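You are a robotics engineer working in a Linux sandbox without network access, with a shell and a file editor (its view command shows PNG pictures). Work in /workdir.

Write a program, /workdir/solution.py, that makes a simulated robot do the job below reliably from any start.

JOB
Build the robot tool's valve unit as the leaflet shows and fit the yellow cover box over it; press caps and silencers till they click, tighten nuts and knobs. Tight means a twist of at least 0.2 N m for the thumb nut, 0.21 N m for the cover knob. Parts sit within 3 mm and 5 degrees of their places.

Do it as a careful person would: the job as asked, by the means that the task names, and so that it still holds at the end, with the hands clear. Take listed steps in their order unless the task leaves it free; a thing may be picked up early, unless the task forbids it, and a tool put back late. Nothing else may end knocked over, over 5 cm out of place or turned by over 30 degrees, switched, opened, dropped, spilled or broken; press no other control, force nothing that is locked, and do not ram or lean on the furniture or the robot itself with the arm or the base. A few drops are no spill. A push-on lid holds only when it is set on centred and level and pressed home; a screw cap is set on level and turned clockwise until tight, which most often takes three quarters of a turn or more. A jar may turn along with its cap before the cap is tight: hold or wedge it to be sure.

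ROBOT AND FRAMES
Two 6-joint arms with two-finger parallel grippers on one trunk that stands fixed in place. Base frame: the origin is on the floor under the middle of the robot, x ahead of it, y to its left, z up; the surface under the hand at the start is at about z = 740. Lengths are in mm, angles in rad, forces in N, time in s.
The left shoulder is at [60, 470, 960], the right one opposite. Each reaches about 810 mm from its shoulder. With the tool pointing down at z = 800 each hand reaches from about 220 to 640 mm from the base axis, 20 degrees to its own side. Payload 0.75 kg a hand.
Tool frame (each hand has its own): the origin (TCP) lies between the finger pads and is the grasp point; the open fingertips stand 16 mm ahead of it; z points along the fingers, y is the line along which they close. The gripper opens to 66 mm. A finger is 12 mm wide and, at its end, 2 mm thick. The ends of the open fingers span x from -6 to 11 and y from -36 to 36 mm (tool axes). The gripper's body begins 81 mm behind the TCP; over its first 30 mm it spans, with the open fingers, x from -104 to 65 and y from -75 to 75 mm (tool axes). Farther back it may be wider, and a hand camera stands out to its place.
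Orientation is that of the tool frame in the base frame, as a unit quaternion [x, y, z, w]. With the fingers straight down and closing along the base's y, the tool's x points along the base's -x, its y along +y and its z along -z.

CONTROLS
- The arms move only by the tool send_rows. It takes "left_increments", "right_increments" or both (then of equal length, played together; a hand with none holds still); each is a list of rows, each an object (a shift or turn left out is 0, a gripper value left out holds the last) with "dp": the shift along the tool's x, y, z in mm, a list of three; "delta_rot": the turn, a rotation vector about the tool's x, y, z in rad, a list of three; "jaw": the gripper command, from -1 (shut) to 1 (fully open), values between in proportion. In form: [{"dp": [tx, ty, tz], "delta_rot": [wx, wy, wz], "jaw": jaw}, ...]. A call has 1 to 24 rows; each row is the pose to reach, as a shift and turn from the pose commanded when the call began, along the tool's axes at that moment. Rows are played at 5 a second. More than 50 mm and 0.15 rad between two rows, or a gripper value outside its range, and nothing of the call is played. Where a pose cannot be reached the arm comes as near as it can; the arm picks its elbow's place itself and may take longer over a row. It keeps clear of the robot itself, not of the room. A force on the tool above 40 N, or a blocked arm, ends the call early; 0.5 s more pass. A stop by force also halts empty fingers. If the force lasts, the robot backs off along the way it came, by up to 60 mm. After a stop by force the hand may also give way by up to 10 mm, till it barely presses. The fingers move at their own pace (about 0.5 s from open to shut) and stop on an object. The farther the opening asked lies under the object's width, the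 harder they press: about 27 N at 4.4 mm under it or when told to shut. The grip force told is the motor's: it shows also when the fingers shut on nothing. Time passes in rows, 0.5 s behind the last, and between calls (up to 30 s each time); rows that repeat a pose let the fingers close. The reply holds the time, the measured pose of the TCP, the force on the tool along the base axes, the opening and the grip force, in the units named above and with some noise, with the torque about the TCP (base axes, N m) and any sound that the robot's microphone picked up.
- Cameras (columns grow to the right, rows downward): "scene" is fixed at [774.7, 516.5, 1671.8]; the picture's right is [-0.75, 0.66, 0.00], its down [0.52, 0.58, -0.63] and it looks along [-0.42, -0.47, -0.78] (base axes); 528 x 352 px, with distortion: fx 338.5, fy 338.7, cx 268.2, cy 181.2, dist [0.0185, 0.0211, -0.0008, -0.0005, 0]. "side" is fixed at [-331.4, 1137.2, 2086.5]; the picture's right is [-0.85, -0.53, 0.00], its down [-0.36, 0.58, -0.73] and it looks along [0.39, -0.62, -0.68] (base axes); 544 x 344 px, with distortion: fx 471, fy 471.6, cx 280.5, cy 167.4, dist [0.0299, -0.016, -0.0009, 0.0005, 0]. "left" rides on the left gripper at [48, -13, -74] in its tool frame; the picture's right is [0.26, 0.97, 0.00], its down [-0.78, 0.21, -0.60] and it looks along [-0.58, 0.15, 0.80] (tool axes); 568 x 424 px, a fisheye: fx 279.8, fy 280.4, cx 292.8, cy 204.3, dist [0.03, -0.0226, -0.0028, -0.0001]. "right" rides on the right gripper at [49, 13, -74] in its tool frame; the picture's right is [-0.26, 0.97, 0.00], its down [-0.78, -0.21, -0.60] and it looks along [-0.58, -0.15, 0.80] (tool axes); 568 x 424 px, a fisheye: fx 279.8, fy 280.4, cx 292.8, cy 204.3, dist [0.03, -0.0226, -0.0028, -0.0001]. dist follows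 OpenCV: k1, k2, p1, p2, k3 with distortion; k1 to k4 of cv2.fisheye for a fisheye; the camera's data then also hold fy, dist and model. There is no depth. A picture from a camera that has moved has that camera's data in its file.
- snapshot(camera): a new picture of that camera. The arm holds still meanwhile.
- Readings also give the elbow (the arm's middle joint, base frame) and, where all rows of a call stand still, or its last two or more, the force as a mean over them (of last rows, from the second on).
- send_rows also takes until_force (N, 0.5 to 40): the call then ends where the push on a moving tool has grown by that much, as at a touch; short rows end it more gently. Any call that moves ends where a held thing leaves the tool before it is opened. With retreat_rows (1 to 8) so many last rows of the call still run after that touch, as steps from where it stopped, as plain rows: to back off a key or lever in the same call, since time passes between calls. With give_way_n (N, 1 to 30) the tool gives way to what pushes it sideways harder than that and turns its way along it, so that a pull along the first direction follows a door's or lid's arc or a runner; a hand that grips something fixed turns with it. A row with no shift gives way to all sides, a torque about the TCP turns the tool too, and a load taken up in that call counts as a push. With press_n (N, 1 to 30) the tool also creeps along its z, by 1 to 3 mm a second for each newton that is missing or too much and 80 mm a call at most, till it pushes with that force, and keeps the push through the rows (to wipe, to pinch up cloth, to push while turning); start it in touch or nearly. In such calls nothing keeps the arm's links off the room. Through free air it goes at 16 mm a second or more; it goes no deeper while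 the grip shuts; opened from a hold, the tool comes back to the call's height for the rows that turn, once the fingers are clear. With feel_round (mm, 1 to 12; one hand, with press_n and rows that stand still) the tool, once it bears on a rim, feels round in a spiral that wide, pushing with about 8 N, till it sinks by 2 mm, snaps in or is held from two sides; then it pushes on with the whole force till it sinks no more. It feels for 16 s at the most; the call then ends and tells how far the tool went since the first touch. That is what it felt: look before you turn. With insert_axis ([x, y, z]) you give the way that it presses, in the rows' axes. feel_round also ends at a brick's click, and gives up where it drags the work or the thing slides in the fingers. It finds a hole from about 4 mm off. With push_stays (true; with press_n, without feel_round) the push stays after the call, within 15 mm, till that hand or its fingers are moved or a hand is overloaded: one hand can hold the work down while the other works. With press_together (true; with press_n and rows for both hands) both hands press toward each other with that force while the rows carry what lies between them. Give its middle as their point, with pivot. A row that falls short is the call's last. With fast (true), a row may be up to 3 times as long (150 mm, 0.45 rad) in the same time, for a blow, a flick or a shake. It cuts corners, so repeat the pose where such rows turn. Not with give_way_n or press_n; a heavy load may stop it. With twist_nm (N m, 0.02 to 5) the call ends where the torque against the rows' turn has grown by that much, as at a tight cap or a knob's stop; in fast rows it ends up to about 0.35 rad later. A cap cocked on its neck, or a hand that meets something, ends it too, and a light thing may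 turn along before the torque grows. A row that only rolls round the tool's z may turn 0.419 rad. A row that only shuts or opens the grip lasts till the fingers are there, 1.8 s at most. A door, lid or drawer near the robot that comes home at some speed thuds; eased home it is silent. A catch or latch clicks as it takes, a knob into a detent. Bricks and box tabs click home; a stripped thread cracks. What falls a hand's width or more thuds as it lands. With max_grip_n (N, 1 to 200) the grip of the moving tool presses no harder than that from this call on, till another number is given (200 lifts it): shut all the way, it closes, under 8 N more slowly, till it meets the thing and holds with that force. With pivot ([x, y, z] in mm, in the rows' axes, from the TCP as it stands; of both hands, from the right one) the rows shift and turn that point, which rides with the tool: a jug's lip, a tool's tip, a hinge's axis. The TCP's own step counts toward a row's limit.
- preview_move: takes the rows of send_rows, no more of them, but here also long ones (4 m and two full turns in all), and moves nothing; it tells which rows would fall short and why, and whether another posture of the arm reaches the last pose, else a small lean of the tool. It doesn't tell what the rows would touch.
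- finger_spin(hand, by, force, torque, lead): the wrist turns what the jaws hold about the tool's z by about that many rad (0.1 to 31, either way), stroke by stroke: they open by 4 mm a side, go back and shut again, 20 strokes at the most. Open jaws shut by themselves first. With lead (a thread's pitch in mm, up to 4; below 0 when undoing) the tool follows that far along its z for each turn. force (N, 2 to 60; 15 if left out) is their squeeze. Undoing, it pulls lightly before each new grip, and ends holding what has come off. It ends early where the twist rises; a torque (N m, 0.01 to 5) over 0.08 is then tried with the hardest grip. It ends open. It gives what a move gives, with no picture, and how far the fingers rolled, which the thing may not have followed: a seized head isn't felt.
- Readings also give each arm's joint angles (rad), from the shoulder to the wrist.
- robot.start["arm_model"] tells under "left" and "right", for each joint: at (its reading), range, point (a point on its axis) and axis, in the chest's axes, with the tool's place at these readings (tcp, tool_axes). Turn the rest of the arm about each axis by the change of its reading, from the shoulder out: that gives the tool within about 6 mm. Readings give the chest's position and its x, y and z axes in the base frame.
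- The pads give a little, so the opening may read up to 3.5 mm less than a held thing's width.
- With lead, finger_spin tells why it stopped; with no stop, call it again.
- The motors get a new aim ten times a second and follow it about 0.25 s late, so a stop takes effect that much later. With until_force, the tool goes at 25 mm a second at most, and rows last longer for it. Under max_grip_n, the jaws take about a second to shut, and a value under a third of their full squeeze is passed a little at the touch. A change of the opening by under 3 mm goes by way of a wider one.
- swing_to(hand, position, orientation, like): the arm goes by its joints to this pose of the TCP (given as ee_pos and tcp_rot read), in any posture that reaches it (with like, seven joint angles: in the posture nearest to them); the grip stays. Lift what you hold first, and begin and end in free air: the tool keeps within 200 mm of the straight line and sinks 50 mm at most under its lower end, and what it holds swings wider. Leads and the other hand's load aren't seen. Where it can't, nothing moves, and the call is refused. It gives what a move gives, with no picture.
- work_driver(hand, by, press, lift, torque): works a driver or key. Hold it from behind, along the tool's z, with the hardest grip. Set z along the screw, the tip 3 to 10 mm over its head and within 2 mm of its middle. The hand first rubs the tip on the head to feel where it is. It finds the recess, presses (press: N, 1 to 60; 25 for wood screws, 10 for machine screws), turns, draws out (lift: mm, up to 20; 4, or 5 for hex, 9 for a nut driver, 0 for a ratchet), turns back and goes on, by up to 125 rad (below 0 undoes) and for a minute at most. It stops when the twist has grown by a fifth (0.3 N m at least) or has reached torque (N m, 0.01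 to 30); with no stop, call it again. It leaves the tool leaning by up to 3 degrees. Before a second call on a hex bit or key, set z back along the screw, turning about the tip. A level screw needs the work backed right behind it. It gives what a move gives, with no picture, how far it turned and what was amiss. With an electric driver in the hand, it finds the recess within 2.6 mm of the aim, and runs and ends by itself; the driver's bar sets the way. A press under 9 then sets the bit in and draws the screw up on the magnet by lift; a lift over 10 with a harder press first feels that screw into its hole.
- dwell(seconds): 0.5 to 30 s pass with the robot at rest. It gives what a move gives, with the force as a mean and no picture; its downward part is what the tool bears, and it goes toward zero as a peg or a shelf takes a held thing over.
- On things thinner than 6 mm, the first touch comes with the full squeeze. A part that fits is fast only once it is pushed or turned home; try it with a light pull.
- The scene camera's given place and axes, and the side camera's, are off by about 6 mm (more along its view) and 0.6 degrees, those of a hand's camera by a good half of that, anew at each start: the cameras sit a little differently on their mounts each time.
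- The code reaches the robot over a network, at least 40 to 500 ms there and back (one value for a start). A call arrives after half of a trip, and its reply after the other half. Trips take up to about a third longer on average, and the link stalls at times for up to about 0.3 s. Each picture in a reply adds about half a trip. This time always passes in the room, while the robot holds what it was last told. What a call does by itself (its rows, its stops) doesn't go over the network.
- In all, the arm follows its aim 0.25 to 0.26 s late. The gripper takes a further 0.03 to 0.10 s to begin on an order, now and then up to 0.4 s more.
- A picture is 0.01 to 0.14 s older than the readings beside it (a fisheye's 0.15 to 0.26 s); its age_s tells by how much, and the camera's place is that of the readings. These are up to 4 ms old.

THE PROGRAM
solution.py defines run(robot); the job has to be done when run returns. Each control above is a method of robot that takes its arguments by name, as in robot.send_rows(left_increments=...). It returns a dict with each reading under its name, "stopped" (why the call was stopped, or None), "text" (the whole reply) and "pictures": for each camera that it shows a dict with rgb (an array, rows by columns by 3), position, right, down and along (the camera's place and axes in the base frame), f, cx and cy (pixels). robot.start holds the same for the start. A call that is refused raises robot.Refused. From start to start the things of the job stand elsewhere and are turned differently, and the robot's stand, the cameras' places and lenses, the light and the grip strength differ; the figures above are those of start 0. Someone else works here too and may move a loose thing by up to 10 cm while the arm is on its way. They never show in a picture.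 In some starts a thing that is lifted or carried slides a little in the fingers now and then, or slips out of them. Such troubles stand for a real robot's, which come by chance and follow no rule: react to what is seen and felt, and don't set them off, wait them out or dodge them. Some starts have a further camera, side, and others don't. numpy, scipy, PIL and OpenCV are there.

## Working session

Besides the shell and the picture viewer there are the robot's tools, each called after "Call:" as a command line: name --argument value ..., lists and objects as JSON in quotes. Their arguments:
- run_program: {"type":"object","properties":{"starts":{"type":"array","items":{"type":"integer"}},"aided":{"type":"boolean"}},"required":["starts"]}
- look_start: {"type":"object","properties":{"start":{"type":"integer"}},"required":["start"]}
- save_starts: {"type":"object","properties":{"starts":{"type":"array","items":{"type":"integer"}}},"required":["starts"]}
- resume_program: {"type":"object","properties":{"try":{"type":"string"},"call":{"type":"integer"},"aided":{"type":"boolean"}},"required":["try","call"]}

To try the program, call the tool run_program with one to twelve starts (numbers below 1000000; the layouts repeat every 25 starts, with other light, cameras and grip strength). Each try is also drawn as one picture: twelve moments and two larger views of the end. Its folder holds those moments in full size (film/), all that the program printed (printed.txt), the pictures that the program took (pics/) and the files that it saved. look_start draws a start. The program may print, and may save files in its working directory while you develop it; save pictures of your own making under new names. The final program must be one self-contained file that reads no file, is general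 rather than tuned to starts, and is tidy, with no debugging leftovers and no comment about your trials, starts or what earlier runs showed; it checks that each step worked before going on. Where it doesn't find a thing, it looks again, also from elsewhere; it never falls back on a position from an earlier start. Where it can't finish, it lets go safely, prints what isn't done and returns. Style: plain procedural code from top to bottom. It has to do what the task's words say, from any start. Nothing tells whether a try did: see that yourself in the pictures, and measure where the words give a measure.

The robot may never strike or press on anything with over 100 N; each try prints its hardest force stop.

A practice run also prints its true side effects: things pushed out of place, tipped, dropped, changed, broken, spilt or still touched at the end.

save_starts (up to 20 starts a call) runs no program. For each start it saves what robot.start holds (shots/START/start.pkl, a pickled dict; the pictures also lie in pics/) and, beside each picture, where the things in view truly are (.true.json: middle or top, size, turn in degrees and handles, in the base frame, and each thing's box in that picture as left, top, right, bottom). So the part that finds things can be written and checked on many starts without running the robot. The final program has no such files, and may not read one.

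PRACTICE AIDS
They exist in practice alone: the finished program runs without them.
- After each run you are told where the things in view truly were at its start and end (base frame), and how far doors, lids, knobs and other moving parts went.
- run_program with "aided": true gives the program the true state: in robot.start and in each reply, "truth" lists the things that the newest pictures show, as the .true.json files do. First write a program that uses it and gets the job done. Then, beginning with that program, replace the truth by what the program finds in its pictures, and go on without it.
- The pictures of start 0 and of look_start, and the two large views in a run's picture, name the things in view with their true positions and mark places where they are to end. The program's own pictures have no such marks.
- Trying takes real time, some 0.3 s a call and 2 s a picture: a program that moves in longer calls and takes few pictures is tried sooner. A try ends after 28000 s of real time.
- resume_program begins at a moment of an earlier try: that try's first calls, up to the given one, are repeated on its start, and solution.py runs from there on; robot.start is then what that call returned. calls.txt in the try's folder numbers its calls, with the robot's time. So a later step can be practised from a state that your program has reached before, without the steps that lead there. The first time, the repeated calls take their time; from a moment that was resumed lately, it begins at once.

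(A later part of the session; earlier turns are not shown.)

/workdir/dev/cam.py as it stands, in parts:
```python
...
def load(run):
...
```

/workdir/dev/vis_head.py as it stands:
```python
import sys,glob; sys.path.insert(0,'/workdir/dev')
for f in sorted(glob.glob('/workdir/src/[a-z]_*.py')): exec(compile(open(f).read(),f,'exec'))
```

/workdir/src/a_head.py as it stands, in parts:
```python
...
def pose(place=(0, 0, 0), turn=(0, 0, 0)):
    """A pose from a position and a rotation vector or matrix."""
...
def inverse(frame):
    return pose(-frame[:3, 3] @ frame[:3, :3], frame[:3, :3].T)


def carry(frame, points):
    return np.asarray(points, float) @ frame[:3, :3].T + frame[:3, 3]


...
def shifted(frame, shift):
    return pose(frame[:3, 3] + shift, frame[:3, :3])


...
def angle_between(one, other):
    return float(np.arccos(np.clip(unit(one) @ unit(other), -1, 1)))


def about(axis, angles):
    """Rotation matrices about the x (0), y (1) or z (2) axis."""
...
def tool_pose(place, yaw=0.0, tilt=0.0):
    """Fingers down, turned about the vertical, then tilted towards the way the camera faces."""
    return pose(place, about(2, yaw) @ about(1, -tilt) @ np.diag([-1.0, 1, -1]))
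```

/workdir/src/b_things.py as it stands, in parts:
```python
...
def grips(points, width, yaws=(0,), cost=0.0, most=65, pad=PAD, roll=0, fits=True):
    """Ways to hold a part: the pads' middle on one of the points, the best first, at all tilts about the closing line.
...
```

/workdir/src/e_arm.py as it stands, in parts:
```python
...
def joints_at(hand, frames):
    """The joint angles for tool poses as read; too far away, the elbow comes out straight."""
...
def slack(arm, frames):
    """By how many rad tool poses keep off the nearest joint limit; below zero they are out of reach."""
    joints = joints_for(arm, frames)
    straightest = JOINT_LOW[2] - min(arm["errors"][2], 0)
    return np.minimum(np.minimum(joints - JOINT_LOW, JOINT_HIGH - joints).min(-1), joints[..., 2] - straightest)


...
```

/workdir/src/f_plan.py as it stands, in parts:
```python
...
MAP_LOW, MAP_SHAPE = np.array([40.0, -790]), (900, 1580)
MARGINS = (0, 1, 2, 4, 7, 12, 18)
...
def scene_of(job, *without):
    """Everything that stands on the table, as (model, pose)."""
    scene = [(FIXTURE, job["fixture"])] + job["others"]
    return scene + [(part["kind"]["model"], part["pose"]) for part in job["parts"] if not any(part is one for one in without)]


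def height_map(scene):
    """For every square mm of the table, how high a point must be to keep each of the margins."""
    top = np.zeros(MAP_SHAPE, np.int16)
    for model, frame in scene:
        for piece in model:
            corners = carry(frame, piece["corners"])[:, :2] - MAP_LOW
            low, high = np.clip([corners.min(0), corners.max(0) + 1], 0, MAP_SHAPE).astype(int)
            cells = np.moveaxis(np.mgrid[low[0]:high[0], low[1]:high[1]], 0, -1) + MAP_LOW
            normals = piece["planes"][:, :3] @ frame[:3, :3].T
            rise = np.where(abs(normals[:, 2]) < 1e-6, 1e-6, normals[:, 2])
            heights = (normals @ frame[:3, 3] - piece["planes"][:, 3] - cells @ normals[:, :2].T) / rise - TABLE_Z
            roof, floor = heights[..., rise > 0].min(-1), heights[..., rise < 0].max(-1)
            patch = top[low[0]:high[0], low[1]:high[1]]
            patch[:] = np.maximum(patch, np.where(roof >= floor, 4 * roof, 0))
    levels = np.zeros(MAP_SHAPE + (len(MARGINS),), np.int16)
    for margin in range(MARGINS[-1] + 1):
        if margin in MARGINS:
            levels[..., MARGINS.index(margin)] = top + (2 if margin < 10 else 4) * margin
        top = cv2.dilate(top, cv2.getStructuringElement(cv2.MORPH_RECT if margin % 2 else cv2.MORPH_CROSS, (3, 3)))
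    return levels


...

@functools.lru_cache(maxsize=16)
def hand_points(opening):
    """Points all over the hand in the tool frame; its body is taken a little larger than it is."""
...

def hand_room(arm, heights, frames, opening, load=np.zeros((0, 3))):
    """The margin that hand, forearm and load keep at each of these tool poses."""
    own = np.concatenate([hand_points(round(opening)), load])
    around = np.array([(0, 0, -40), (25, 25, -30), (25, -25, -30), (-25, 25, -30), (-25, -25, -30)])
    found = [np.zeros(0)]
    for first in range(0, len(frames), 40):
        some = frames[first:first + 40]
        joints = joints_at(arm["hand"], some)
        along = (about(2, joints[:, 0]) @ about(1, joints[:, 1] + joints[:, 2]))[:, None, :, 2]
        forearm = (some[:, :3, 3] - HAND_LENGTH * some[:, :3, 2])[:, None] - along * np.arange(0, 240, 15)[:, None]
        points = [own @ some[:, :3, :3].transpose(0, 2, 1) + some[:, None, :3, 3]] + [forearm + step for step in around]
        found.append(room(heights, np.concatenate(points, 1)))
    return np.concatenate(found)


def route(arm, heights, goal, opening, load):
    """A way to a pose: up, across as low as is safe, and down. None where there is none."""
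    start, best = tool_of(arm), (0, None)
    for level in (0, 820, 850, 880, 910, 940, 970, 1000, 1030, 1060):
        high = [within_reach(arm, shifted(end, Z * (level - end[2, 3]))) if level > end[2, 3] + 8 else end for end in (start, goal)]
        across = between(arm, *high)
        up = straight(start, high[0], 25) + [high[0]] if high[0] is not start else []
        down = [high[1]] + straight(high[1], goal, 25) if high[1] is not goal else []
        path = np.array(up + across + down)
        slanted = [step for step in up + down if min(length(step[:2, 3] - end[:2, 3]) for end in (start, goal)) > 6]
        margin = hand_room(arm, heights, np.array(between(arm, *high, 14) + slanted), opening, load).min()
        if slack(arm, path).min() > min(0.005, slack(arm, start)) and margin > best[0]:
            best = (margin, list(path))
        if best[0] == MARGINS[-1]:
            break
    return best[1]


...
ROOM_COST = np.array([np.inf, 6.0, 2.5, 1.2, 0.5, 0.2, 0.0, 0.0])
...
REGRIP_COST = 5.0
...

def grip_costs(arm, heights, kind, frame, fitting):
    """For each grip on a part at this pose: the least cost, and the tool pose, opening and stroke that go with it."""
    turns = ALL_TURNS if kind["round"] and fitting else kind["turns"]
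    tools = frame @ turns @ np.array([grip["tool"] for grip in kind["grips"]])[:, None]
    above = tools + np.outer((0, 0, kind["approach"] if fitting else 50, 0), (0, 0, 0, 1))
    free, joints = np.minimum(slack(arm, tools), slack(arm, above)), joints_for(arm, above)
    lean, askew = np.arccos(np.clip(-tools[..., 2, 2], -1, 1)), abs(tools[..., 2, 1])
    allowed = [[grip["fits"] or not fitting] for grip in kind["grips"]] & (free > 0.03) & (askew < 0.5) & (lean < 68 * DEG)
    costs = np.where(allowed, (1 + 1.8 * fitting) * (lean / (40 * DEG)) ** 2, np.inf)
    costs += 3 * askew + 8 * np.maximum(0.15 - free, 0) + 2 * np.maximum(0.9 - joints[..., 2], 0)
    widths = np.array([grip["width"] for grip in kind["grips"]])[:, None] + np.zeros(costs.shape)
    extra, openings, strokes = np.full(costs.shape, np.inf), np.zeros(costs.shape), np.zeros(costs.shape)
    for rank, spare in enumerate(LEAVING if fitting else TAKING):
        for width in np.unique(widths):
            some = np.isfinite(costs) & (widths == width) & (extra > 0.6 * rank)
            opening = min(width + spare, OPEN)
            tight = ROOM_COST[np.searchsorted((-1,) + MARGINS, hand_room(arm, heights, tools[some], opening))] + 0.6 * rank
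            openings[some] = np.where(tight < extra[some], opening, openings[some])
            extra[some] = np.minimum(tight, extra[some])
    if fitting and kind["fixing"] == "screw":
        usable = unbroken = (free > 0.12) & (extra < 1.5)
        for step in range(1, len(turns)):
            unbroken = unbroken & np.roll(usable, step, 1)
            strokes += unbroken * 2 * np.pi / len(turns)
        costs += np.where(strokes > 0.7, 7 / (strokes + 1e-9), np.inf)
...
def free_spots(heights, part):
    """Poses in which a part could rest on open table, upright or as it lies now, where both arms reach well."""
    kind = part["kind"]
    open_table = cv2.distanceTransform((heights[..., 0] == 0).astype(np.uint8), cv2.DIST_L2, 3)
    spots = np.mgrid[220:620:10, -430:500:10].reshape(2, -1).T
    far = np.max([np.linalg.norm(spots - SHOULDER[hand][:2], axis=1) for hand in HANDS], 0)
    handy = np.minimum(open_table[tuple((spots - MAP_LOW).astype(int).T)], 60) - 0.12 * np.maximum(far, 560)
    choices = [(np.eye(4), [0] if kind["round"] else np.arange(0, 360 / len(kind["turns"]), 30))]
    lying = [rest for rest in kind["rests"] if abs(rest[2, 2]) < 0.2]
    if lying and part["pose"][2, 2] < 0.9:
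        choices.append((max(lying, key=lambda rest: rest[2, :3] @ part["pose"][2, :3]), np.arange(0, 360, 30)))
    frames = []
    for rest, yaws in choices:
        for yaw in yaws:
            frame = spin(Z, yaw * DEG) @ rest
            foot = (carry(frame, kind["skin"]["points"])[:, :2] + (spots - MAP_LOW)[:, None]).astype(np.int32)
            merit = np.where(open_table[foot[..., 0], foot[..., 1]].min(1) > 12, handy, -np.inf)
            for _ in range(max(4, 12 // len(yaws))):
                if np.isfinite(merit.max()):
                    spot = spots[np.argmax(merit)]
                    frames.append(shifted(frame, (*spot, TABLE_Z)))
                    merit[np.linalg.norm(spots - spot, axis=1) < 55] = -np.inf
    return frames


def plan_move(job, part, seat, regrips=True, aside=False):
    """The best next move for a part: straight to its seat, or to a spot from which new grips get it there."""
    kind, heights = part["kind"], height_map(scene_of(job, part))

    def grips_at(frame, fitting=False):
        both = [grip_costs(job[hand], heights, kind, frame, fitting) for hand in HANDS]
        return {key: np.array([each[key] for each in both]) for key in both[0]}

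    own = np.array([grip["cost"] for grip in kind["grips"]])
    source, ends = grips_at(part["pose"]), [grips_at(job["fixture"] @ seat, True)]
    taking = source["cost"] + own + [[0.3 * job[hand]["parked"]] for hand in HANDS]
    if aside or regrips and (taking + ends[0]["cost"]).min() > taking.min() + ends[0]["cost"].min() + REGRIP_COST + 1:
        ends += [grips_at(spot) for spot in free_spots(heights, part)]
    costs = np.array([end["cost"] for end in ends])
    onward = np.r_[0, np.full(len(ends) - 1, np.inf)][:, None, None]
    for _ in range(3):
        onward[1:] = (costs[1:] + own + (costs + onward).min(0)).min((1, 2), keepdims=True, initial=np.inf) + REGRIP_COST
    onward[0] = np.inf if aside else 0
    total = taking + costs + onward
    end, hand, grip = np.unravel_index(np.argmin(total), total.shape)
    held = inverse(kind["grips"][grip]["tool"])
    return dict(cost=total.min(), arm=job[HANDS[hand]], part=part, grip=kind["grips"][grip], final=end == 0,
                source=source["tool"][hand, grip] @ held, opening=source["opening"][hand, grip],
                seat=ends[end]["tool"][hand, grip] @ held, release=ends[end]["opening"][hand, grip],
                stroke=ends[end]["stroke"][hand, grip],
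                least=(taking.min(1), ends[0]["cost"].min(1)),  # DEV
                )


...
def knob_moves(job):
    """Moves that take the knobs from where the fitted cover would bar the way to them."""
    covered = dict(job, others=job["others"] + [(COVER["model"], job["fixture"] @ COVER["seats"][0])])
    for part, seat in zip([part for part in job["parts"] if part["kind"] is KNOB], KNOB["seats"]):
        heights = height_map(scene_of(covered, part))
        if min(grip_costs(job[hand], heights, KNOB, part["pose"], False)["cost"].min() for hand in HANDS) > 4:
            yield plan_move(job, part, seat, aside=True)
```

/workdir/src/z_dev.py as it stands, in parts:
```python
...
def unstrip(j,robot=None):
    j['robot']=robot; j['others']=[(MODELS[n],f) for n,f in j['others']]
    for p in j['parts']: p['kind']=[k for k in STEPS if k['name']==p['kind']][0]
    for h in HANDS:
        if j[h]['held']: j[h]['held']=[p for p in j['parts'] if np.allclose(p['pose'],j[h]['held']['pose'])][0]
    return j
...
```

```bash
cd /workdir; python - <<'E'
import re
p='src/f_plan.py'; s=open(p).read()
a=s.index("    levels = np.zeros(MAP_SHAPE + (len(MARGINS),)"); b=s.index("@functools.lru_cache(maxsize=16)\ndef hand_points")
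s=s[:a]+'''    levels = []
    for margin in range(MARGINS[-1] + 1):
        if margin in MARGINS:
            levels.append(top + (2 if margin < 10 else 4) * margin)
        top = cv2.dilate(top, cv2.getStructuringElement(cv2.MORPH_RECT if margin % 2 else cv2.MORPH_CROSS, (3, 3)))
    return np.array(levels)


def room(heights, points):
    """For sets of points (set, xyz, point): the widest of the margins that all of a set keep; -1 where one touches."""
    row, column = (np.clip(points[:, k] - float(MAP_LOW[k] - 0.5), 0, MAP_SHAPE[k] - 1).astype(np.int32) for k in (0, 1))
    cells, rises, flat = row * MAP_SHAPE[1] + column, 4 * (points[:, 2] - TABLE_Z), heights.reshape(len(MARGINS), -1)
    near = np.nonzero(flat[-1].take(cells) > rises)
    kept = np.full(len(points), len(MARGINS))
    np.minimum.at(kept, near[0], (flat.take(cells[near], 1) <= rises[near]).sum(0))
    return np.array((-1,) + MARGINS)[kept]


'''+s[b:]
a=s.index("def hand_room"); b=s.index("def route")
s=s[:a]+'''def hand_room(arm, heights, frames, opening, load=np.zeros((0, 3)), thinning=1):
    """The margin that hand, forearm and load keep at each of these tool poses."""
    own = np.float32(np.concatenate([hand_points(round(opening))[::thinning], load]).T)
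    around = np.array([(0, 0, -40), (25, 25, -30), (25, -25, -30), (-25, 25, -30), (-25, -25, -30)])
    joints = joints_at(arm["hand"], frames)
    along = (about(2, joints[:, 0]) @ about(1, joints[:, 1] + joints[:, 2]))[..., 2:]
    forearm = frames[:, :3, 3:] - HAND_LENGTH * frames[:, :3, 2:3] - along * np.arange(0, 240, 15)
    found = [room(heights, np.concatenate([forearm + step[:, None] for step in around], 2))[:0]]
    for first in range(0, len(frames), 30 * thinning):
        some = slice(first, first + 30 * thinning)
        hand = np.float32(frames[some, :3, :3]) @ own + np.float32(frames[some, :3, 3:])
        found.append(room(heights, np.concatenate([hand] + [np.float32(forearm[some] + step[:, None]) for step in around], 2)))
    return np.concatenate(found)


'''+s[b:]
s=s.replace('''found = [room(heights, np.concatenate([forearm + step[:, None] for step in around], 2))[:0]]''','found = [np.zeros(0)]')
s=s.replace("def grip_costs(arm, heights, kind, frame, fitting):","def grip_costs(arm, heights, kind, frame, fitting=False, thinning=1):")
s=s.replace("            tight = ROOM_COST[np.searchsorted((-1,) + MARGINS, hand_room(arm, heights, tools[some], opening))] + 0.6 * rank",
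"            margins = hand_room(arm, heights, tools[some], opening, thinning=thinning)\n            tight = ROOM_COST[np.searchsorted((-1,) + MARGINS, margins)] + 0.6 * rank")
s=s.replace("np.uint8), cv2.DIST_L2, 3)","np.uint8), cv2.DIST_L2, 3)").replace("(heights[..., 0] == 0)","(heights[0] == 0)")
a=s.index("def plan_move"); b=s.index("    held = inverse(kind")
s=s[:a]+'''def plan_move(job, part, seat, regrips=True, aside=False):
    """The best next move for a part: straight to its seat, or to a spot from which new grips get it there."""
    kind, heights = part["kind"], height_map(scene_of(job, part))

    def grips_at(frame, fitting=False, thinning=1):
        both = [grip_costs(job[hand], heights, kind, frame, fitting, thinning) for hand in HANDS]
        return dict({key: np.array([each[key] for each in both]) for key in both[0]}, frame=frame, rough=thinning > 1)

    own = np.array([grip["cost"] for grip in kind["grips"]])
    source, ends = grips_at(part["pose"]), [grips_at(job["fixture"] @ seat, True)]
    taking = source["cost"] + own + [[0.3 * job[hand]["parked"]] for hand in HANDS]
    if aside or regrips and (taking + ends[0]["cost"]).min() > taking.min() + ends[0]["cost"].min() + REGRIP_COST + 1:
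        ends += [grips_at(spot, thinning=13) for spot in free_spots(heights, part)]
    while True:
        costs = np.array([end["cost"] for end in ends])
        onward = np.r_[0, np.full(len(ends) - 1, np.inf)][:, None, None]
        for _ in range(3):
            onward[1:] = (costs[1:] + own + (costs + onward).min(0)).min((1, 2), keepdims=True, initial=np.inf) + REGRIP_COST
        onward[0] = np.inf if aside else 0
        total = taking + costs + onward
        end, hand, grip = np.unravel_index(np.argmin(total), total.shape)
        if not ends[end]["rough"]:
            break
        ends[end] = grips_at(ends[end]["frame"])
'''+s[b:]
s=s.replace('grip_costs(job[hand], heights, KNOB, part["pose"], False)','grip_costs(job[hand], heights, KNOB, part["pose"])')
open(p,'w').write(s)
E
python - <<'E'
exec(open('/workdir/dev/vis_head.py').read())
print(len(hand_points(40)), [len(k['grips']) for k in STEPS])
E
(timeout 560 python dev/t53.py 0 1 2 3 4 6 7 8 9 > tmp/p1.txt 2>&1 &  timeout 560 python dev/t53.py 10 11 12 13 14 15 18 23 > tmp/p2.txt 2>&1; wait); cat tmp/p1.txt tmp/p2.txt
```

```text
3368 [64, 630, 131, 45, 46, 64, 46, 42, 92]
layout 0 [383. -50.]
   alve: l8>8@360,190(8.5) l24>24(3.3) |  nut: l0>0s315(1.8) |  nut: r0>0s300(1.8) | over: r16>16(0.8) | knob: r24>24s90(7.6) | knob: r8>8s300(2.3) 21s
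layout 1 [436.  97.]
   ncer: l40>40(5.8) |  nut: l0>0s315(2.0) |  nut: l0>0s315(2.4) | over: r55>55(8.2) | knob: r8>8@250,70(7.5) l0>0s315(2.0) | knob: r24>24s90(7.1) 20s
layout 2 [383.  51.]
   alve: l24>24(5.1) |  nut: l16>16s330(2.9) |  nut: r16>16s225(3.6) | over: r30>30(3.2) | knob: l0>0s315(2.3) | knob: r8>8s195(2.7) 16s
layout 3 [428.   0.]
   alveL: l30>40@270,190(8.8) l8>8(1.5) | alveL: l15>15@270,190(16.2) r50>40@260,-50(9.9) r0>0(1.1) |  nut: l16>16s315(3.3) |  nut: r24>24s210(5.8) | coil: l45>45(7.3) | ASIDE [ 507. -177.]>[240.  60.](7.6) | over: r30>30(3.1) | knob: l0>0s300(2.2) | knob: r0>0s300(2.0) 33s
layout 4 [440.   1.]
   alve: l45>45@250,110(10.2) l8>8(1.4) | alveL: l24>24@249,-80(19.2) r40>50@250,-80(9.7) r0>0(1.3) |  nut: l0>0s315(1.7) |  nut: r35>35s150(7.0) | over: r30>30(3.3) | knob: r0>0@250,10(7.5) l0>0s300(2.0) | knob: r0>0s315(2.1) 35s
layout 6 [433. 102.]
    nut: l8>8s285(2.7) |  nut: l16>16s180(4.1) | over: r0>0@270,-170(8.5) l30>30(3.4) | knob: l0>0s315(2.0) | knob: r24>24s90(7.2) 16s
layout 7 [ 383. -153.]
   alve: l0>0@360,50(6.2) r8>8(0.8) | alve: l0>0@240,30(6.5) r0>0(1.1) |  nut: r0>0s285(1.8) |  nut: r0>0s315(1.8) | coil: l35>35(5.0) | coil: l30>30@240,29(7.6) r0>0(0.5) | cap: l35>35(5.2) | cap: l0>0@240,30(7.1) r0>0(0.9) | over: r0>0(0.3) | knob: r8>8s315(2.1) | knob: r40>40s135(9.2) 24s
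layout 8 [431. -51.]
   alve: r30>30@280,-100(9.5) r8>8(0.7) | alve: l40>40@280,-100(9.7) r0>0(0.9) |  nut: r16>16s120(5.7) |  nut: r0>0s315(1.7) | cap: l30>30(4.6) | ASIDE [553.   1.]>[474.  44.](inf) | ASIDE [610.   3.]>[240.   0.](12.7) | over: r24>24(1.7) | knob: l16>16s135(4.7) | knob: r0>0s300(1.8) 19s
layout 9 [ 437. -101.]
   ncer: l35>35@250,-50(7.0) r0>0(0.2) | alve: l30>30(5.8) | alve: l24>24(5.6) | alveL: l35>55@249,-50(11.8) r8>8(1.1) | lock: l0>0@250,-50(5.9) r8>8(0.8) |  nut: r0>0s285(2.1) |  nut: r0>0s315(1.7) | coil: l45>45(6.5) | cap: r30>30(5.1) | ASIDE [634. -89.]>[250. -50.](9.4) | over: r8>8(1.0) | knob: r24>24s105(6.9) | knob: r0>0s300(1.8) 21s
layout 10 [430.   1.]
   ncerL: l16>5@280,50(21.5) l50>45(7.1) | alve: l30>30(6.2) |  nut: l0>0s300(1.7) |  nut: r0>0s300(2.2) | ASIDE [590. -30.]>[472. -95.](inf) | over: r30>30(3.0) | knob: r8>8@240,60(7.6) l0>0s315(1.9) | knob: r0>0s300(2.2) 22s
layout 11 [ 431. -201.]
   ncer: l0>0@280,-30(5.5) r0>0(0.2) | ncer: l0>0@280,-30(5.5) r0>0(0.2) | alve: l0>0@360,20(6.2) r8>8(0.7) | alve: l35>35@310,-10(8.5) r0>0(1.0) | lock: l40>40@310,-10(9.4) r8>8(0.7) |  nut: r0>0s285(1.8) |  nut: r16>16s330(2.8) | coil: l0>0@310,-10(6.2) r0>0(0.5) | cap: r35>35(5.2) | over: r0>0(0.2) | knob: r0>0s300(1.8) | knob: r8>8s315(2.3) 28s
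layout 12 [428. 103.]
   ncerL: l5>5@240,-70(13.3) l50>45(7.0) | lock: l40>40@300,-80(9.4) l8>8(1.2) |  nut: l0>0s315(1.7) |  nut: l0>0s315(1.9) | ASIDE [388. -50.]>[240.  60.](13.5) | over: r55>55(8.2) | knob: l0>0s315(1.7) | knob: r24>24s90(7.1) 27s
layout 13 [482. 103.]
   alve: l24>24@290,-30(10.0) l8>8(1.7) |  nut: l16>16s315(3.1) |  nut: r24>24s90(7.6) | ASIDE [649.  56.]>[524. 198.](inf) | over: r0>0@270,-100(7.0) l24>24(2.2) | knob: l0>0s300(2.1) | knob: r35>35s90(9.0) 20s
layout 14 [430.   1.]
    nut: l0>0s300(2.0) |  nut: r0>0s300(1.8) | ASIDE [599.  28.]>[360. 200.](11.8) | over: r30>30(3.0) | knob: l0>0s300(2.5) | knob: r30>30s165(6.0) 18s
layout 15 [434. -49.]
   alve: l16>16@250,30(6.6) r0>0(1.1) |  bar: l16>16(4.5) |  nut: r16>16s105(5.8) |  nut: r16>16s330(3.1) | coil: l45>45(7.0) | over: r24>24(2.0) | knob: r30>30s75(9.7) | knob: r16>16s255(5.2) 19s
layout 18 [444. 104.]
   alveL: l35>55@260,-50(10.2) l0>0(1.1) |  nut: l0>0s315(1.7) |  nut: l0>0s300(2.2) | ASIDE [670.  61.]>[ 310. -140.](17.1) | over: r0>0@280,-290(14.7) r60>60(9.5) | knob: l24>24s270(4.1) | knob: l24>24s90(7.9) 20s
layout 23 [434. -98.]
   ncer: r35>35(5.1) | alve: l30>30(6.6) | alve: l30>30(4.6) | alveL: l0>0@400,220(15.1) l40>50@280,-10(9.3) r0>0(0.8) | lock: l0>0@280,-10(5.9) r8>8(0.7) |  bar: r35>35(5.3) |  nut: r0>0s285(2.2) |  nut: r0>0s315(1.7) | coil: l45>45(6.8) | over: r8>8(1.2) | knob: r24>24s90(7.2) | knob: r8>8s300(1.9) 22s
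```

```bash
cd /workdir; cat > dev/t54.py <<'E'
exec(open('/workdir/dev/vis_head.py').read())
for s in map(int,sys.argv[1:]):
    job=unstrip(pickle.load(open(f'tmp/found_{s}.pkl','rb')))
    [job[h].setdefault('parked',False) for h in HANDS]; print('layout',s,job['fixture'][:2,3].round())
    for k in [None]+list(STEPS[:7]):
        if k:
            for seat,p in zip(k['seats'],[p for p in job['parts'] if p['kind'] is k]): p.update(pose=job['fixture']@seat,placed=True)
        out=[]
        for p in job['parts']:
            if p['kind'] is KNOB:
                h=height_map(scene_of(job,p))
                out.append((p['pose'][:2,3].round(),[grip_costs(job[x],h,KNOB,p['pose'])['cost'].min().round(1) for x in HANDS],[grip_costs(job[x],h*0,KNOB,p['pose'])['cost'].min().round(1) for x in HANDS]))
        print('  after',k and k['name'],[(list(a.astype(int).tolist()),list(map(float,b)),list(map(float,c))) for a,b,c in out])
E
python dev/t54.py 8 10 13 18 12
```

```text
layout 8 [431. -51.]
  after None [([553, 1], [inf, inf], [0.8, 0.8]), ([610, 3], [3.2, inf], [2.3, 3.0])]
  after silencer [([553, 1], [inf, inf], [0.8, 0.8]), ([610, 3], [3.2, inf], [2.3, 3.0])]
  after valve [([553, 1], [inf, inf], [0.8, 0.8]), ([610, 3], [3.2, inf], [2.3, 3.0])]
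  after blanking block [([553, 1], [inf, inf], [0.8, 0.8]), ([610, 3], [3.2, inf], [2.3, 3.0])]
  after clamp bar [([553, 1], [inf, inf], [0.8, 0.8]), ([610, 3], [3.2, inf], [2.3, 3.0])]
  after thumb nut [([553, 1], [inf, inf], [0.8, 0.8]), ([610, 3], [3.2, inf], [2.3, 3.0])]
  after coil [([553, 1], [inf, inf], [0.8, 0.8]), ([610, 3], [3.2, inf], [2.3, 3.0])]
  after cap [([553, 1], [inf, inf], [0.8, 0.8]), ([610, 3], [3.2, inf], [2.3, 3.0])]
layout 10 [430.   1.]
  after None [([312, -175], [1.2, 0.2], [1.0, 0.0]), ([590, -30], [inf, 1.4], [3.0, 0.9])]
  after silencer [([312, -175], [1.2, 0.2], [1.0, 0.0]), ([590, -30], [inf, inf], [3.0, 0.9])]
  after valve [([312, -175], [1.2, 0.2], [1.0, 0.0]), ([590, -30], [inf, inf], [3.0, 0.9])]
  after blanking block [([312, -175], [1.2, 0.2], [1.0, 0.0]), ([590, -30], [inf, inf], [3.0, 0.9])]
  after clamp bar [([312, -175], [1.2, 0.2], [1.0, 0.0]), ([590, -30], [inf, inf], [3.0, 0.9])]
  after thumb nut [([312, -175], [1.2, 0.2], [1.0, 0.0]), ([590, -30], [inf, inf], [3.0, 0.9])]
  after coil [([312, -175], [1.2, 0.2], [1.0, 0.0]), ([590, -30], [inf, inf], [3.0, 0.9])]
  after cap [([312, -175], [1.2, 0.2], [1.0, 0.0]), ([590, -30], [inf, inf], [3.0, 0.9])]
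layout 13 [482. 103.]
  after None [([649, 56], [inf, inf], [1.8, inf]), ([618, -74], [inf, 1.0], [inf, 0.8])]
  after silencer [([649, 56], [inf, inf], [1.8, inf]), ([618, -74], [inf, 1.0], [inf, 0.8])]
  after valve [([649, 56], [inf, inf], [1.8, inf]), ([618, -74], [inf, 1.0], [inf, 0.8])]
  after blanking block [([649, 56], [inf, inf], [1.8, inf]), ([618, -74], [inf, 1.0], [inf, 0.8])]
  after clamp bar [([649, 56], [inf, inf], [1.8, inf]), ([618, -74], [inf, 1.0], [inf, 0.8])]
  after thumb nut [([649, 56], [inf, inf], [1.8, inf]), ([618, -74], [inf, 1.0], [inf, 0.8])]
  after coil [([649, 56], [inf, inf], [1.8, inf]), ([618, -74], [inf, 1.0], [inf, 0.8])]
  after cap [([649, 56], [inf, inf], [1.8, inf]), ([618, -74], [inf, 1.0], [inf, 0.8])]
layout 18 [444. 104.]
  after None [([380, -116], [0.8, 0.2], [0.6, 0.0]), ([670, 61], [4.3, inf], [2.5, inf])]
  after silencer [([380, -116], [0.8, 0.2], [0.6, 0.0]), ([670, 61], [2.7, inf], [2.5, inf])]
  after valve [([380, -116], [0.8, 0.2], [0.6, 0.0]), ([670, 61], [2.7, inf], [2.5, inf])]
  after blanking block [([380, -116], [0.8, 0.2], [0.6, 0.0]), ([670, 61], [2.7, inf], [2.5, inf])]
  after clamp bar [([380, -116], [0.8, 0.2], [0.6, 0.0]), ([670, 61], [2.7, inf], [2.5, inf])]
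  after thumb nut [([380, -116], [0.8, 0.2], [0.6, 0.0]), ([670, 61], [2.7, inf], [2.5, inf])]
  after coil [([380, -116], [0.8, 0.2], [0.6, 0.0]), ([670, 61], [2.7, inf], [2.5, inf])]
  after cap [([380, -116], [0.8, 0.2], [0.6, 0.0]), ([670, 61], [2.7, inf], [2.5, inf])]
layout 12 [428. 103.]
  after None [([388, -50], [6.5, 0.6], [0.2, 0.0]), ([544, -199], [inf, 0.6], [inf, 0.0])]
  after silencer [([388, -50], [6.5, 0.6], [0.2, 0.0]), ([544, -199], [inf, 0.6], [inf, 0.0])]
  after valve [([388, -50], [6.5, 0.6], [0.2, 0.0]), ([544, -199], [inf, 0.6], [inf, 0.0])]
  after blanking block [([388, -50], [6.5, 0.6], [0.2, 0.0]), ([544, -199], [inf, 0.6], [inf, 0.0])]
  after clamp bar [([388, -50], [6.5, 0.6], [0.2, 0.0]), ([544, -199], [inf, 0.6], [inf, 0.0])]
  after thumb nut [([388, -50], [6.5, 6.8], [0.2, 0.0]), ([544, -199], [inf, 0.6], [inf, 0.0])]
  after coil [([388, -50], [6.5, 6.8], [0.2, 0.0]), ([544, -199], [inf, 0.6], [inf, 0.0])]
  after cap [([388, -50], [6.5, 6.8], [0.2, 0.0]), ([544, -199], [inf, 0.6], [inf, 0.0])]
```

```bash
cd /workdir; cat > dev/t55.py <<'E'
exec(open('/workdir/dev/vis_head.py').read())
ims=[]
for s in map(int,sys.argv[1:]):
    job=unstrip(pickle.load(open(f'tmp/found_{s}.pkl','rb')))
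    h=height_map(scene_of(job))[0]
    im=cv2.applyColorMap(np.uint8(np.clip(np.sqrt(h/4/200)*255,0,255)),cv2.COLORMAP_TURBO)[100:800,400:1300][::-1,::-1]
    ims.append(im)
    print(s,[(p['kind']['name'],p['pose'][:2,3].round().astype(int).tolist()) for p in job['parts']],[ (f[:2,3].round().tolist()) for m,f in job['others']])
cv2.imwrite('tmp/a.png',np.vstack([np.hstack(ims[:2]),np.hstack(ims[2:4])]))
E
python dev/t55.py 8 10 13 18
```

```text
8 [('cover', [524, -433]), ('clamp bar', [291, 121]), ('valve', [418, 134]), ('blanking block', [361, 253]), ('valve', [617, -64]), ('valve', [733, 311]), ('thumb nut', [269, -166]), ('thumb nut', [555, -225]), ('silencer', [430, 207]), ('cap', [357, 135]), ('cap', [447, 363]), ('silencer', [395, 458]), ('cap', [635, 166]), ('knob', [553, 1]), ('knob', [610, 3]), ('coil', [609, 93]), ('coil', [287, 247]), ('coil', [300, 308])] [[-2.0, -0.0], [527.0, 249.0], [678.0, -62.0], [291.0, 121.0]]
10 [('cover', [416, -332]), ('clamp bar', [257, 249]), ('blanking block', [394, 204]), ('valve', [597, 74]), ('valve', [339, 441]), ('valve', [490, 537]), ('thumb nut', [280, -51]), ('silencer', [545, 93]), ('thumb nut', [578, -203]), ('silencer', [446, 223]), ('cap', [227, 87]), ('cap', [306, 150]), ('cap', [331, 333]), ('knob', [312, -175]), ('knob', [590, -30]), ('coil', [613, 187]), ('coil', [376, 306]), ('coil', [674, 231])] [[-5.0, -0.0], [524.0, 300.0], [692.0, -98.0], [257.0, 249.0]]
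13 [('cover', [493, -291]), ('clamp bar', [339, 386]), ('valve', [287, 239]), ('blanking block', [657, 288]), ('valve', [642, 143]), ('valve', [690, 480]), ('thumb nut', [370, -73]), ('thumb nut', [485, -160]), ('silencer', [497, 300]), ('silencer', [661, 224]), ('cap', [301, 297]), ('cap', [647, 414]), ('cap', [387, 445]), ('coil', [315, 155]), ('knob', [649, 56]), ('knob', [618, -74]), ('coil', [450, 384]), ('coil', [449, 459])] [[-4.0, -0.0], [573.0, 403.0], [721.0, 131.0], [339.0, 386.0]]
18 [('cover', [454, -310]), ('clamp bar', [340, 355]), ('valve', [429, 306]), ('blanking block', [697, 419]), ('valve', [539, 569]), ('valve', [659, 278]), ('thumb nut', [248, 159]), ('thumb nut', [282, 220]), ('silencer', [327, 231]), ('silencer', [573, 54]), ('cap', [631, 145]), ('cap', [245, 281]), ('cap', [651, 335]), ('knob', [380, -116]), ('coil', [439, 366]), ('coil', [414, 430]), ('knob', [670, 61]), ('coil', [428, 515])] [[9.0, 0.0], [536.0, 404.0], [718.0, 106.0], [340.0, 355.0]]
```

View /workdir/tmp/a.png

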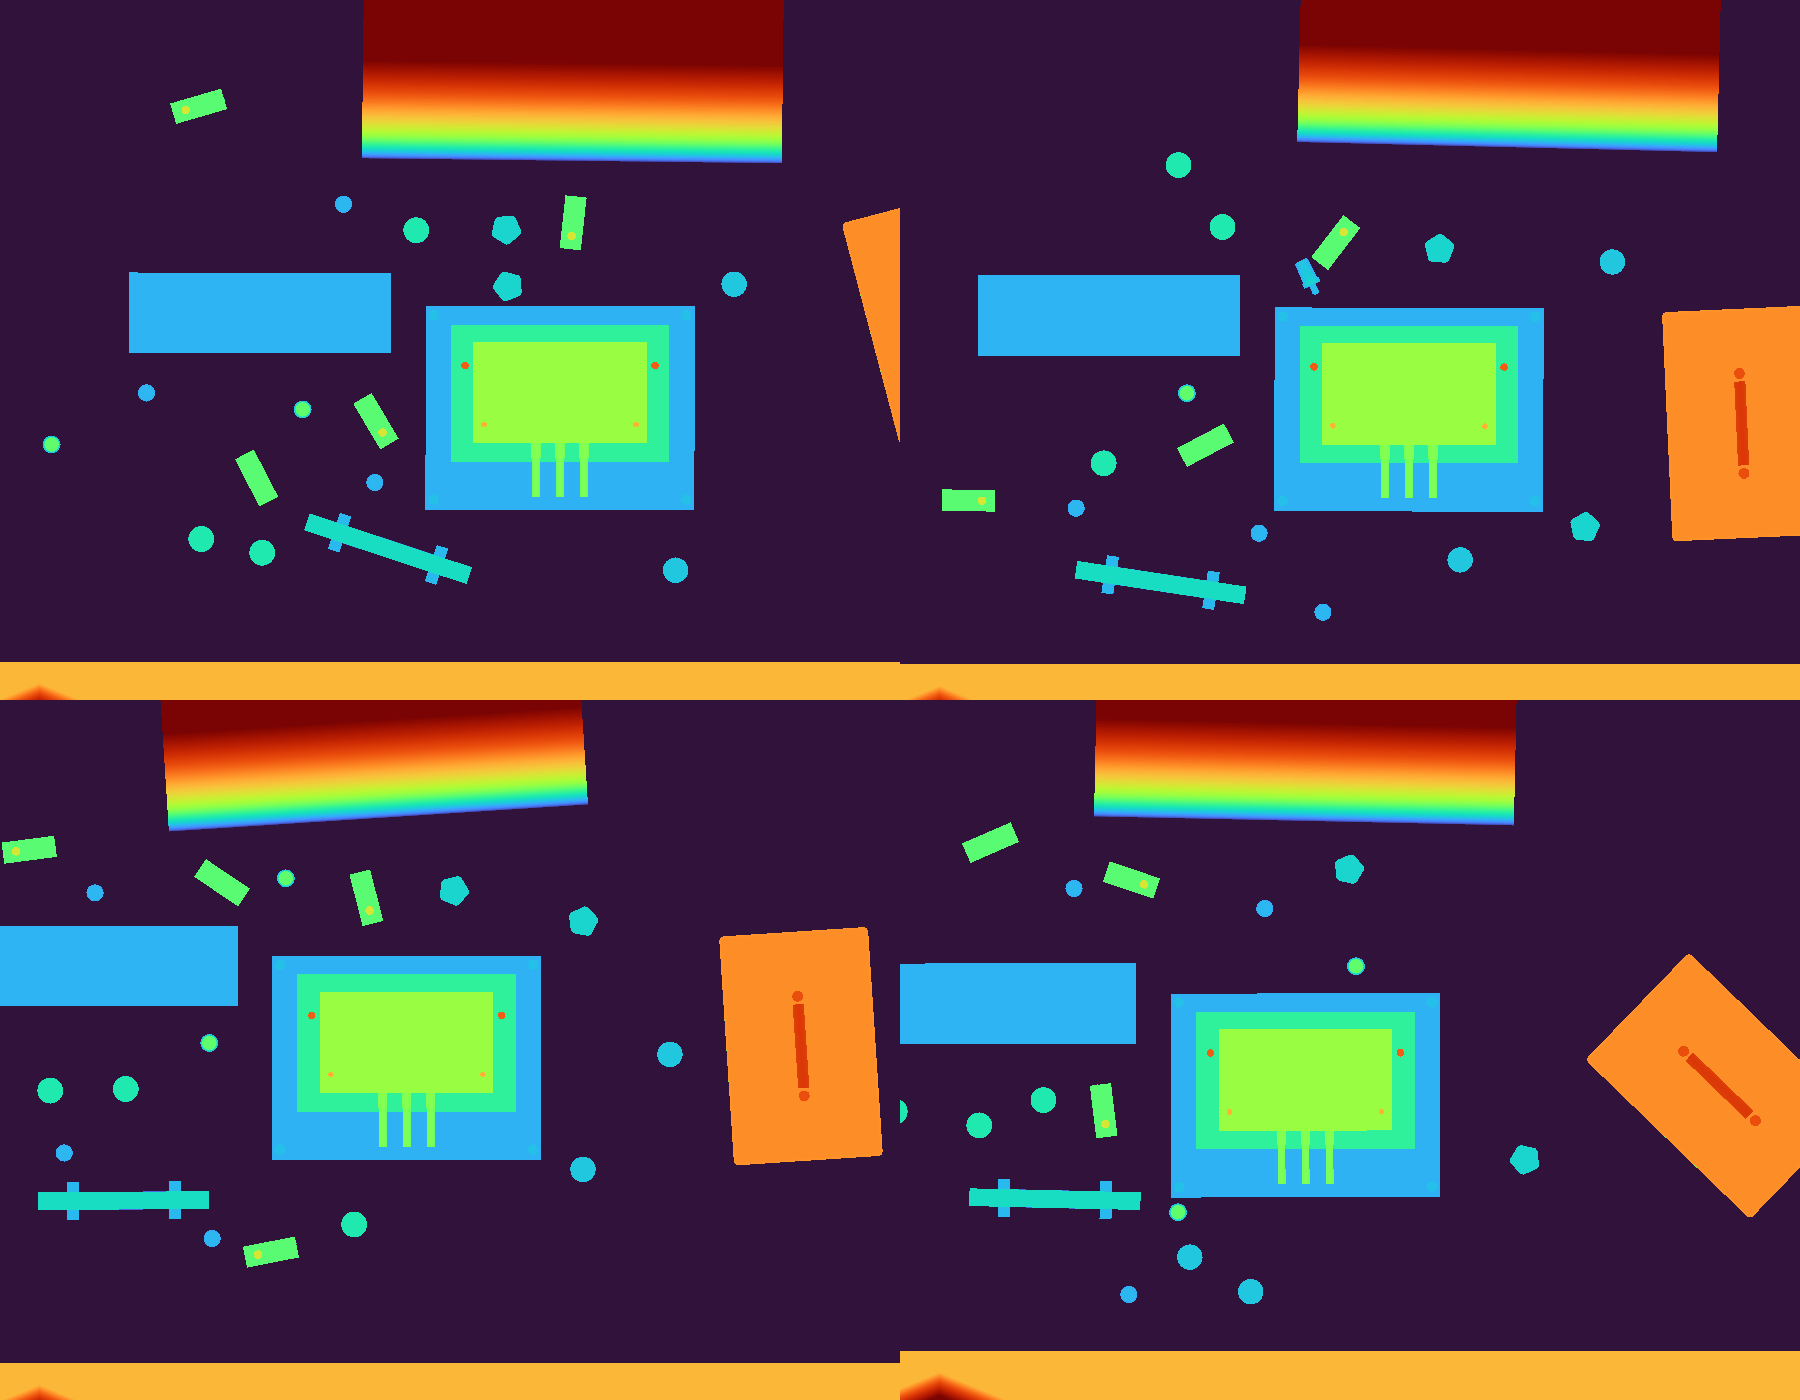

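```bash
cd /workdir; cat > dev/t54.py <<'E'
exec(open('/workdir/dev/vis_head.py').read())
def G(yaws,pts,rolls=(0,)): return [g for r in rolls for g in grips(pts, 29, yaws, pad=SCREW_PAD)]
def askew(gs,a,pt): return [dict(g,tool=pose(pt)@pose(turn=g['tool'][:3,:3]@X*a*DEG)@pose(-np.array(pt))@g['tool']) for g in gs]
P=[(1, 0, 10.5), (1, 0, 13)]
V=dict(base=G((90,270),P),y18=G((90,270,108,288),P),y9=G((90,270,108,288,99,279,117,297),P),high=G((90,270,108,288),[(1,0,15.5)]),
  ask=askew(G((90,270,108,288),P[1:]),10,P[1])+askew(G((90,270,108,288),P[1:]),-10,P[1]))
for s,i in ((8,0),(10,1),(13,0),(18,1),(14,None),(9,None)):
    job=unstrip(pickle.load(open(f'tmp/found_{s}.pkl','rb')))
    [job[h].setdefault('parked',False) for h in HANDS]; print('layout',s,job['fixture'][:2,3].round())
    p=max([p for p in job['parts'] if p['kind'] is KNOB],key=lambda p:p['pose'][0,3]) if i is None else [p for p in job['parts'] if p['kind'] is KNOB][i]
    for st in (0,1):
        if st:
          for k in STEPS[:7]:
            for seat,q in zip(k['seats'],[q for q in job['parts'] if q['kind'] is k]): q.update(pose=job['fixture']@seat,placed=True)
        h=height_map(scene_of(job,p))
        print('  ',st,p['pose'][:2,3].round(),{n:[float(grip_costs(job[x],h,dict(KNOB,grips=g),p['pose'])['cost'].min().round(1)) for x in HANDS] for n,g in V.items()})
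E
python dev/t54.py
```

```text
layout 8 [431. -51.]
   0 [553.   1.] {'base': [inf, inf], 'y18': [inf, inf], 'y9': [inf, inf], 'high': [inf, inf], 'ask': [inf, 5.0]}
   1 [553.   1.] {'base': [inf, inf], 'y18': [inf, inf], 'y9': [inf, inf], 'high': [inf, inf], 'ask': [inf, inf]}
layout 10 [430.   1.]
   0 [590. -30.] {'base': [inf, 1.4], 'y18': [inf, 1.4], 'y9': [inf, 1.4], 'high': [inf, 1.4], 'ask': [inf, 2.2]}
   1 [590. -30.] {'base': [inf, inf], 'y18': [inf, 1.9], 'y9': [inf, 1.5], 'high': [inf, 1.6], 'ask': [inf, 2.2]}
layout 13 [482. 103.]
   0 [649.  56.] {'base': [inf, inf], 'y18': [inf, inf], 'y9': [inf, inf], 'high': [inf, inf], 'ask': [inf, inf]}
   1 [649.  56.] {'base': [inf, inf], 'y18': [inf, inf], 'y9': [inf, inf], 'high': [inf, inf], 'ask': [inf, inf]}
layout 18 [444. 104.]
   0 [670.  61.] {'base': [4.3, inf], 'y18': [4.3, inf], 'y9': [2.8, inf], 'high': [3.5, inf], 'ask': [4.6, inf]}
   1 [670.  61.] {'base': [2.7, inf], 'y18': [2.7, inf], 'y9': [2.7, inf], 'high': [2.6, inf], 'ask': [4.4, inf]}
layout 14 [430.   1.]
   0 [599.  28.] {'base': [2.9, inf], 'y18': [1.8, inf], 'y9': [1.8, inf], 'high': [1.7, inf], 'ask': [2.9, inf]}
   1 [599.  28.] {'base': [2.9, inf], 'y18': [2.1, inf], 'y9': [2.1, inf], 'high': [2.0, inf], 'ask': [2.9, inf]}
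layout 9 [ 437. -101.]
   0 [634. -89.] {'base': [inf, 1.0], 'y18': [inf, 1.0], 'y9': [inf, 1.0], 'high': [inf, 1.0], 'ask': [inf, 1.8]}
   1 [634. -89.] {'base': [inf, 1.0], 'y18': [inf, 1.0], 'y9': [inf, 1.0], 'high': [inf, 1.0], 'ask': [inf, 1.8]}
```

```bash
cd /workdir; cat > dev/t54.py <<'E'
exec(open('/workdir/dev/vis_head.py').read())
for s,i in ((8,0),(13,0)):
    job=unstrip(pickle.load(open(f'tmp/found_{s}.pkl','rb')))
    [job[h].setdefault('parked',False) for h in HANDS]; print('layout',s,job['fixture'][:2,3].round())
    p=[p for p in job['parts'] if p['kind'] is KNOB][i]
    for st in (0,1):
        if st:
          for k in STEPS[:7]:
            for seat,q in zip(k['seats'],[q for q in job['parts'] if q['kind'] is k]): q.update(pose=job['fixture']@seat,placed=True)
        h=height_map(scene_of(job,p))
        for roll in (0,6,12,18,24,29):
            g=[x for r in {roll,-roll} for x in grips([(0,0,12),(0,0,15)],29,(0,5,10),roll=r,fits=False)]
            out=[]
            for x in HANDS:
                c=grip_costs(job[x],h,dict(KNOB,grips=g,turns=ALL_TURNS),p['pose']); k=np.argmin(c['cost']); T=c['tool'][k]
                out.append((x,float(c['cost'][k].round(1)),int(np.isfinite(c['cost']).sum()),round(angle_between(T[:3,2],-Z)/DEG),T[:3,:3].T.round(1).tolist() if np.isfinite(c['cost'][k]) else ''))
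            print('  ',st,roll,out)
E
python dev/t54.py
```

```text
layout 8 [431. -51.]
   0 0 [('left', inf, 0, 65, ''), ('right', inf, 0, 65, '')]
   0 6 [('left', inf, 0, 65, ''), ('right', 3.5, 6, 26, [[0.8, 0.5, 0.4], [0.6, -0.8, -0.1], [0.3, 0.3, -0.9]])]
   0 12 [('left', 4.9, 2, 31, [[-0.7, 0.6, -0.5], [0.7, 0.7, -0.2], [0.2, -0.5, -0.9]]), ('right', 2.9, 13, 28, [[0.8, 0.4, 0.4], [0.5, -0.9, -0.2], [0.3, 0.4, -0.9]])]
   0 18 [('left', 4.2, 1, 32, [[-0.8, 0.5, -0.4], [0.6, 0.7, -0.3], [0.2, -0.5, -0.9]]), ('right', 3.1, 11, 32, [[-0.9, -0.2, -0.4], [-0.3, 0.9, 0.3], [0.3, 0.4, -0.8]])]
   0 24 [('left', 6.0, 3, 38, [[-0.8, 0.4, -0.5], [0.6, 0.7, -0.4], [0.2, -0.6, -0.8]]), ('right', 4.9, 8, 31, [[0.9, 0.2, 0.3], [0.3, -0.9, -0.4], [0.2, 0.5, -0.9]])]
   0 29 [('left', 10.0, 1, 29, [[1.0, 0.3, 0.1], [0.2, -0.8, 0.5], [0.2, -0.4, -0.9]]), ('right', 10.1, 3, 30, [[1.0, -0.2, 0.1], [-0.1, -0.9, -0.5], [0.2, 0.5, -0.9]])]
   1 0 [('left', inf, 0, 65, ''), ('right', inf, 0, 65, '')]
   1 6 [('left', inf, 0, 65, ''), ('right', inf, 0, 65, '')]
   1 12 [('left', 4.9, 2, 31, [[-0.7, 0.6, -0.5], [0.7, 0.7, -0.2], [0.2, -0.5, -0.9]]), ('right', inf, 0, 66, '')]
   1 18 [('left', 4.2, 1, 32, [[-0.8, 0.5, -0.4], [0.6, 0.7, -0.3], [0.2, -0.5, -0.9]]), ('right', inf, 0, 66, '')]
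   1 24 [('left', 6.0, 3, 38, [[-0.8, 0.4, -0.5], [0.6, 0.7, -0.4], [0.2, -0.6, -0.8]]), ('right', 5.1, 1, 29, [[-1.0, -0.0, -0.3], [-0.1, 0.9, 0.4], [0.2, 0.4, -0.9]])]
   1 29 [('left', inf, 0, 68, ''), ('right', inf, 0, 68, '')]
layout 13 [482. 103.]
   0 0 [('left', inf, 0, 65, ''), ('right', inf, 0, 65, '')]
   0 6 [('left', inf, 0, 65, ''), ('right', inf, 0, 65, '')]
   0 12 [('left', inf, 0, 66, ''), ('right', inf, 0, 66, '')]
   0 18 [('left', 9.2, 1, 40, [[-0.8, -0.0, -0.6], [0.2, 0.9, -0.3], [0.5, -0.4, -0.8]]), ('right', inf, 0, 66, '')]
   0 24 [('left', inf, 0, 67, ''), ('right', inf, 0, 67, '')]
   0 29 [('left', inf, 0, 68, ''), ('right', inf, 0, 68, '')]
   1 0 [('left', inf, 0, 65, ''), ('right', inf, 0, 65, '')]
   1 6 [('left', inf, 0, 65, ''), ('right', inf, 0, 65, '')]
   1 12 [('left', inf, 0, 66, ''), ('right', inf, 0, 66, '')]
   1 18 [('left', 9.4, 1, 48, [[-0.7, 0.3, -0.7], [0.6, 0.8, -0.3], [0.4, -0.6, -0.7]]), ('right', inf, 0, 66, '')]
   1 24 [('left', 9.9, 3, 44, [[-0.8, -0.0, -0.6], [0.3, 0.9, -0.4], [0.5, -0.5, -0.7]]), ('right', inf, 0, 67, '')]
   1 29 [('left', inf, 0, 68, ''), ('right', inf, 0, 68, '')]
```

```bash
cd /workdir; cat > dev/t54.py <<'E'
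exec(open('/workdir/dev/vis_head.py').read())
for s,i in ((13,0),):
    job=unstrip(pickle.load(open(f'tmp/found_{s}.pkl','rb')))
    p=[p for p in job['parts'] if p['kind'] is KNOB][i]; arm=job['left']
    h=height_map(scene_of(job,p))[0]/4+740; own=hand_points(38); res=[]
    for yaw in range(0,360,5):
      for tilt in range(-60,61,5):
        T=p['pose']@pose((0,0,13))@tool_pose((0,0,0),yaw*DEG,tilt*DEG)@pose(-SCREW_PAD)
        f=min(slack(arm,T),slack(arm,shifted(T,Z*50)))
        if f<0.03: continue
        P=carry(T,own); c=(P[:,:2]-MAP_LOW+.5).astype(int); d=h[c[:,0],c[:,1]]-P[:,2]; bad=d>0
        res.append((bad.sum(),yaw,tilt,round(float(f),2),T[:3,0].round(1),own[bad].mean(0).round() if bad.any() else '',(P[bad].mean(0)-job['fixture'][:3,3]).round() if bad.any() else '',d.max().round(),hand_room(arm,height_map(scene_of(job,p)),T[None],38) if not bad.any() else ''))
    for r in sorted(res,key=lambda r:r[0])[:15]: print(r)
E
python dev/t54.py 2>&1 | sed 's/np.int64//g; s/np.float64//g; s/array//g'; cat start0/pics/000_side.json | head -c 600
```

```text
((8), 345, 40, 0.04, ([-0.6,  0.5, -0.6]), ([ 55.,   0., -69.]), ([93., 10., 39.]), (12.0), '')
((10), 340, 40, 0.04, ([-0.6,  0.5, -0.6]), ([ 43.,  25., -64.]), ([124.,  26.,  43.]), (27.0), '')
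((12), 350, 40, 0.04, ([-0.6,  0.4, -0.6]), ([ 61., -14., -75.]), ([74., -4., 39.]), (14.0), '')
((13), 330, 45, 0.04, ([-0.4,  0.6, -0.7]), ([ 46.,  15., -61.]), ([129.,  28.,  31.]), (26.0), '')
((15), 355, 40, 0.04, ([-0.7,  0.4, -0.6]), ([ 66., -24., -79.]), ([ 60., -19.,  40.]), (14.0), '')
((21), 335, 45, 0.07, ([-0.5,  0.5, -0.7]), ([ 54.,   1., -71.]), ([103.,  25.,  33.]), (30.0), '')
((25), 325, 50, 0.04, ([-0.3,  0.5, -0.8]), ([ 39.,   4., -72.]), ([123.,  29.,  36.]), (32.0), '')
((35), 330, 50, 0.07, ([-0.4,  0.5, -0.8]), ([ 45.,  -9., -73.]), ([104.,  21.,  33.]), (34.0), '')
((36), 340, 45, 0.08, ([-0.5,  0.5, -0.7]), ([ 51.,   4., -75.]), ([99., 21., 38.]), (34.0), '')
((37), 345, 45, 0.09, ([-0.6,  0.4, -0.7]), ([ 61.,  -9., -79.]), ([77., 10., 34.]), (21.0), '')
((48), 335, 50, 0.09, ([-0.4,  0.5, -0.8]), ([ 50., -14., -79.]), ([88., 18., 32.]), (36.0), '')
((48), 350, 45, 0.09, ([-0.6,  0.4, -0.7]), ([ 63., -10., -82.]), ([69.,  3., 35.]), (24.0), '')
((52), 355, 45, 0.08, ([-0.6,  0.3, -0.7]), ([ 66., -11., -86.]), ([60., -4., 35.]), (24.0), '')
((64), 0, 45, 0.07, ([-0.7,  0.3, -0.7]), ([ 66.,  -5., -87.]), ([59., -8., 36.]), (24.0), '')
((69), 5, 45, 0.04, ([-0.7,  0.2, -0.7]), ([ 65.,  -4., -87.]), ([ 56., -16.,  36.]), (24.0), '')
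{"position": [-331.4, 1137.2, 2086.5], "right": [-0.8498, -0.5271, 0.0], "down": [-0.3581, 0.5774, -0.7337], "along": [0.3867, -0.6235, -0.6795], "f": 471.0, "cx": 280.5, "cy": 167.4, "fy": 471.6, "dist": [0.0299, -0.016, -0.0009, 0.0005, 0], "model": "radial", "age_s": 0.075}
```

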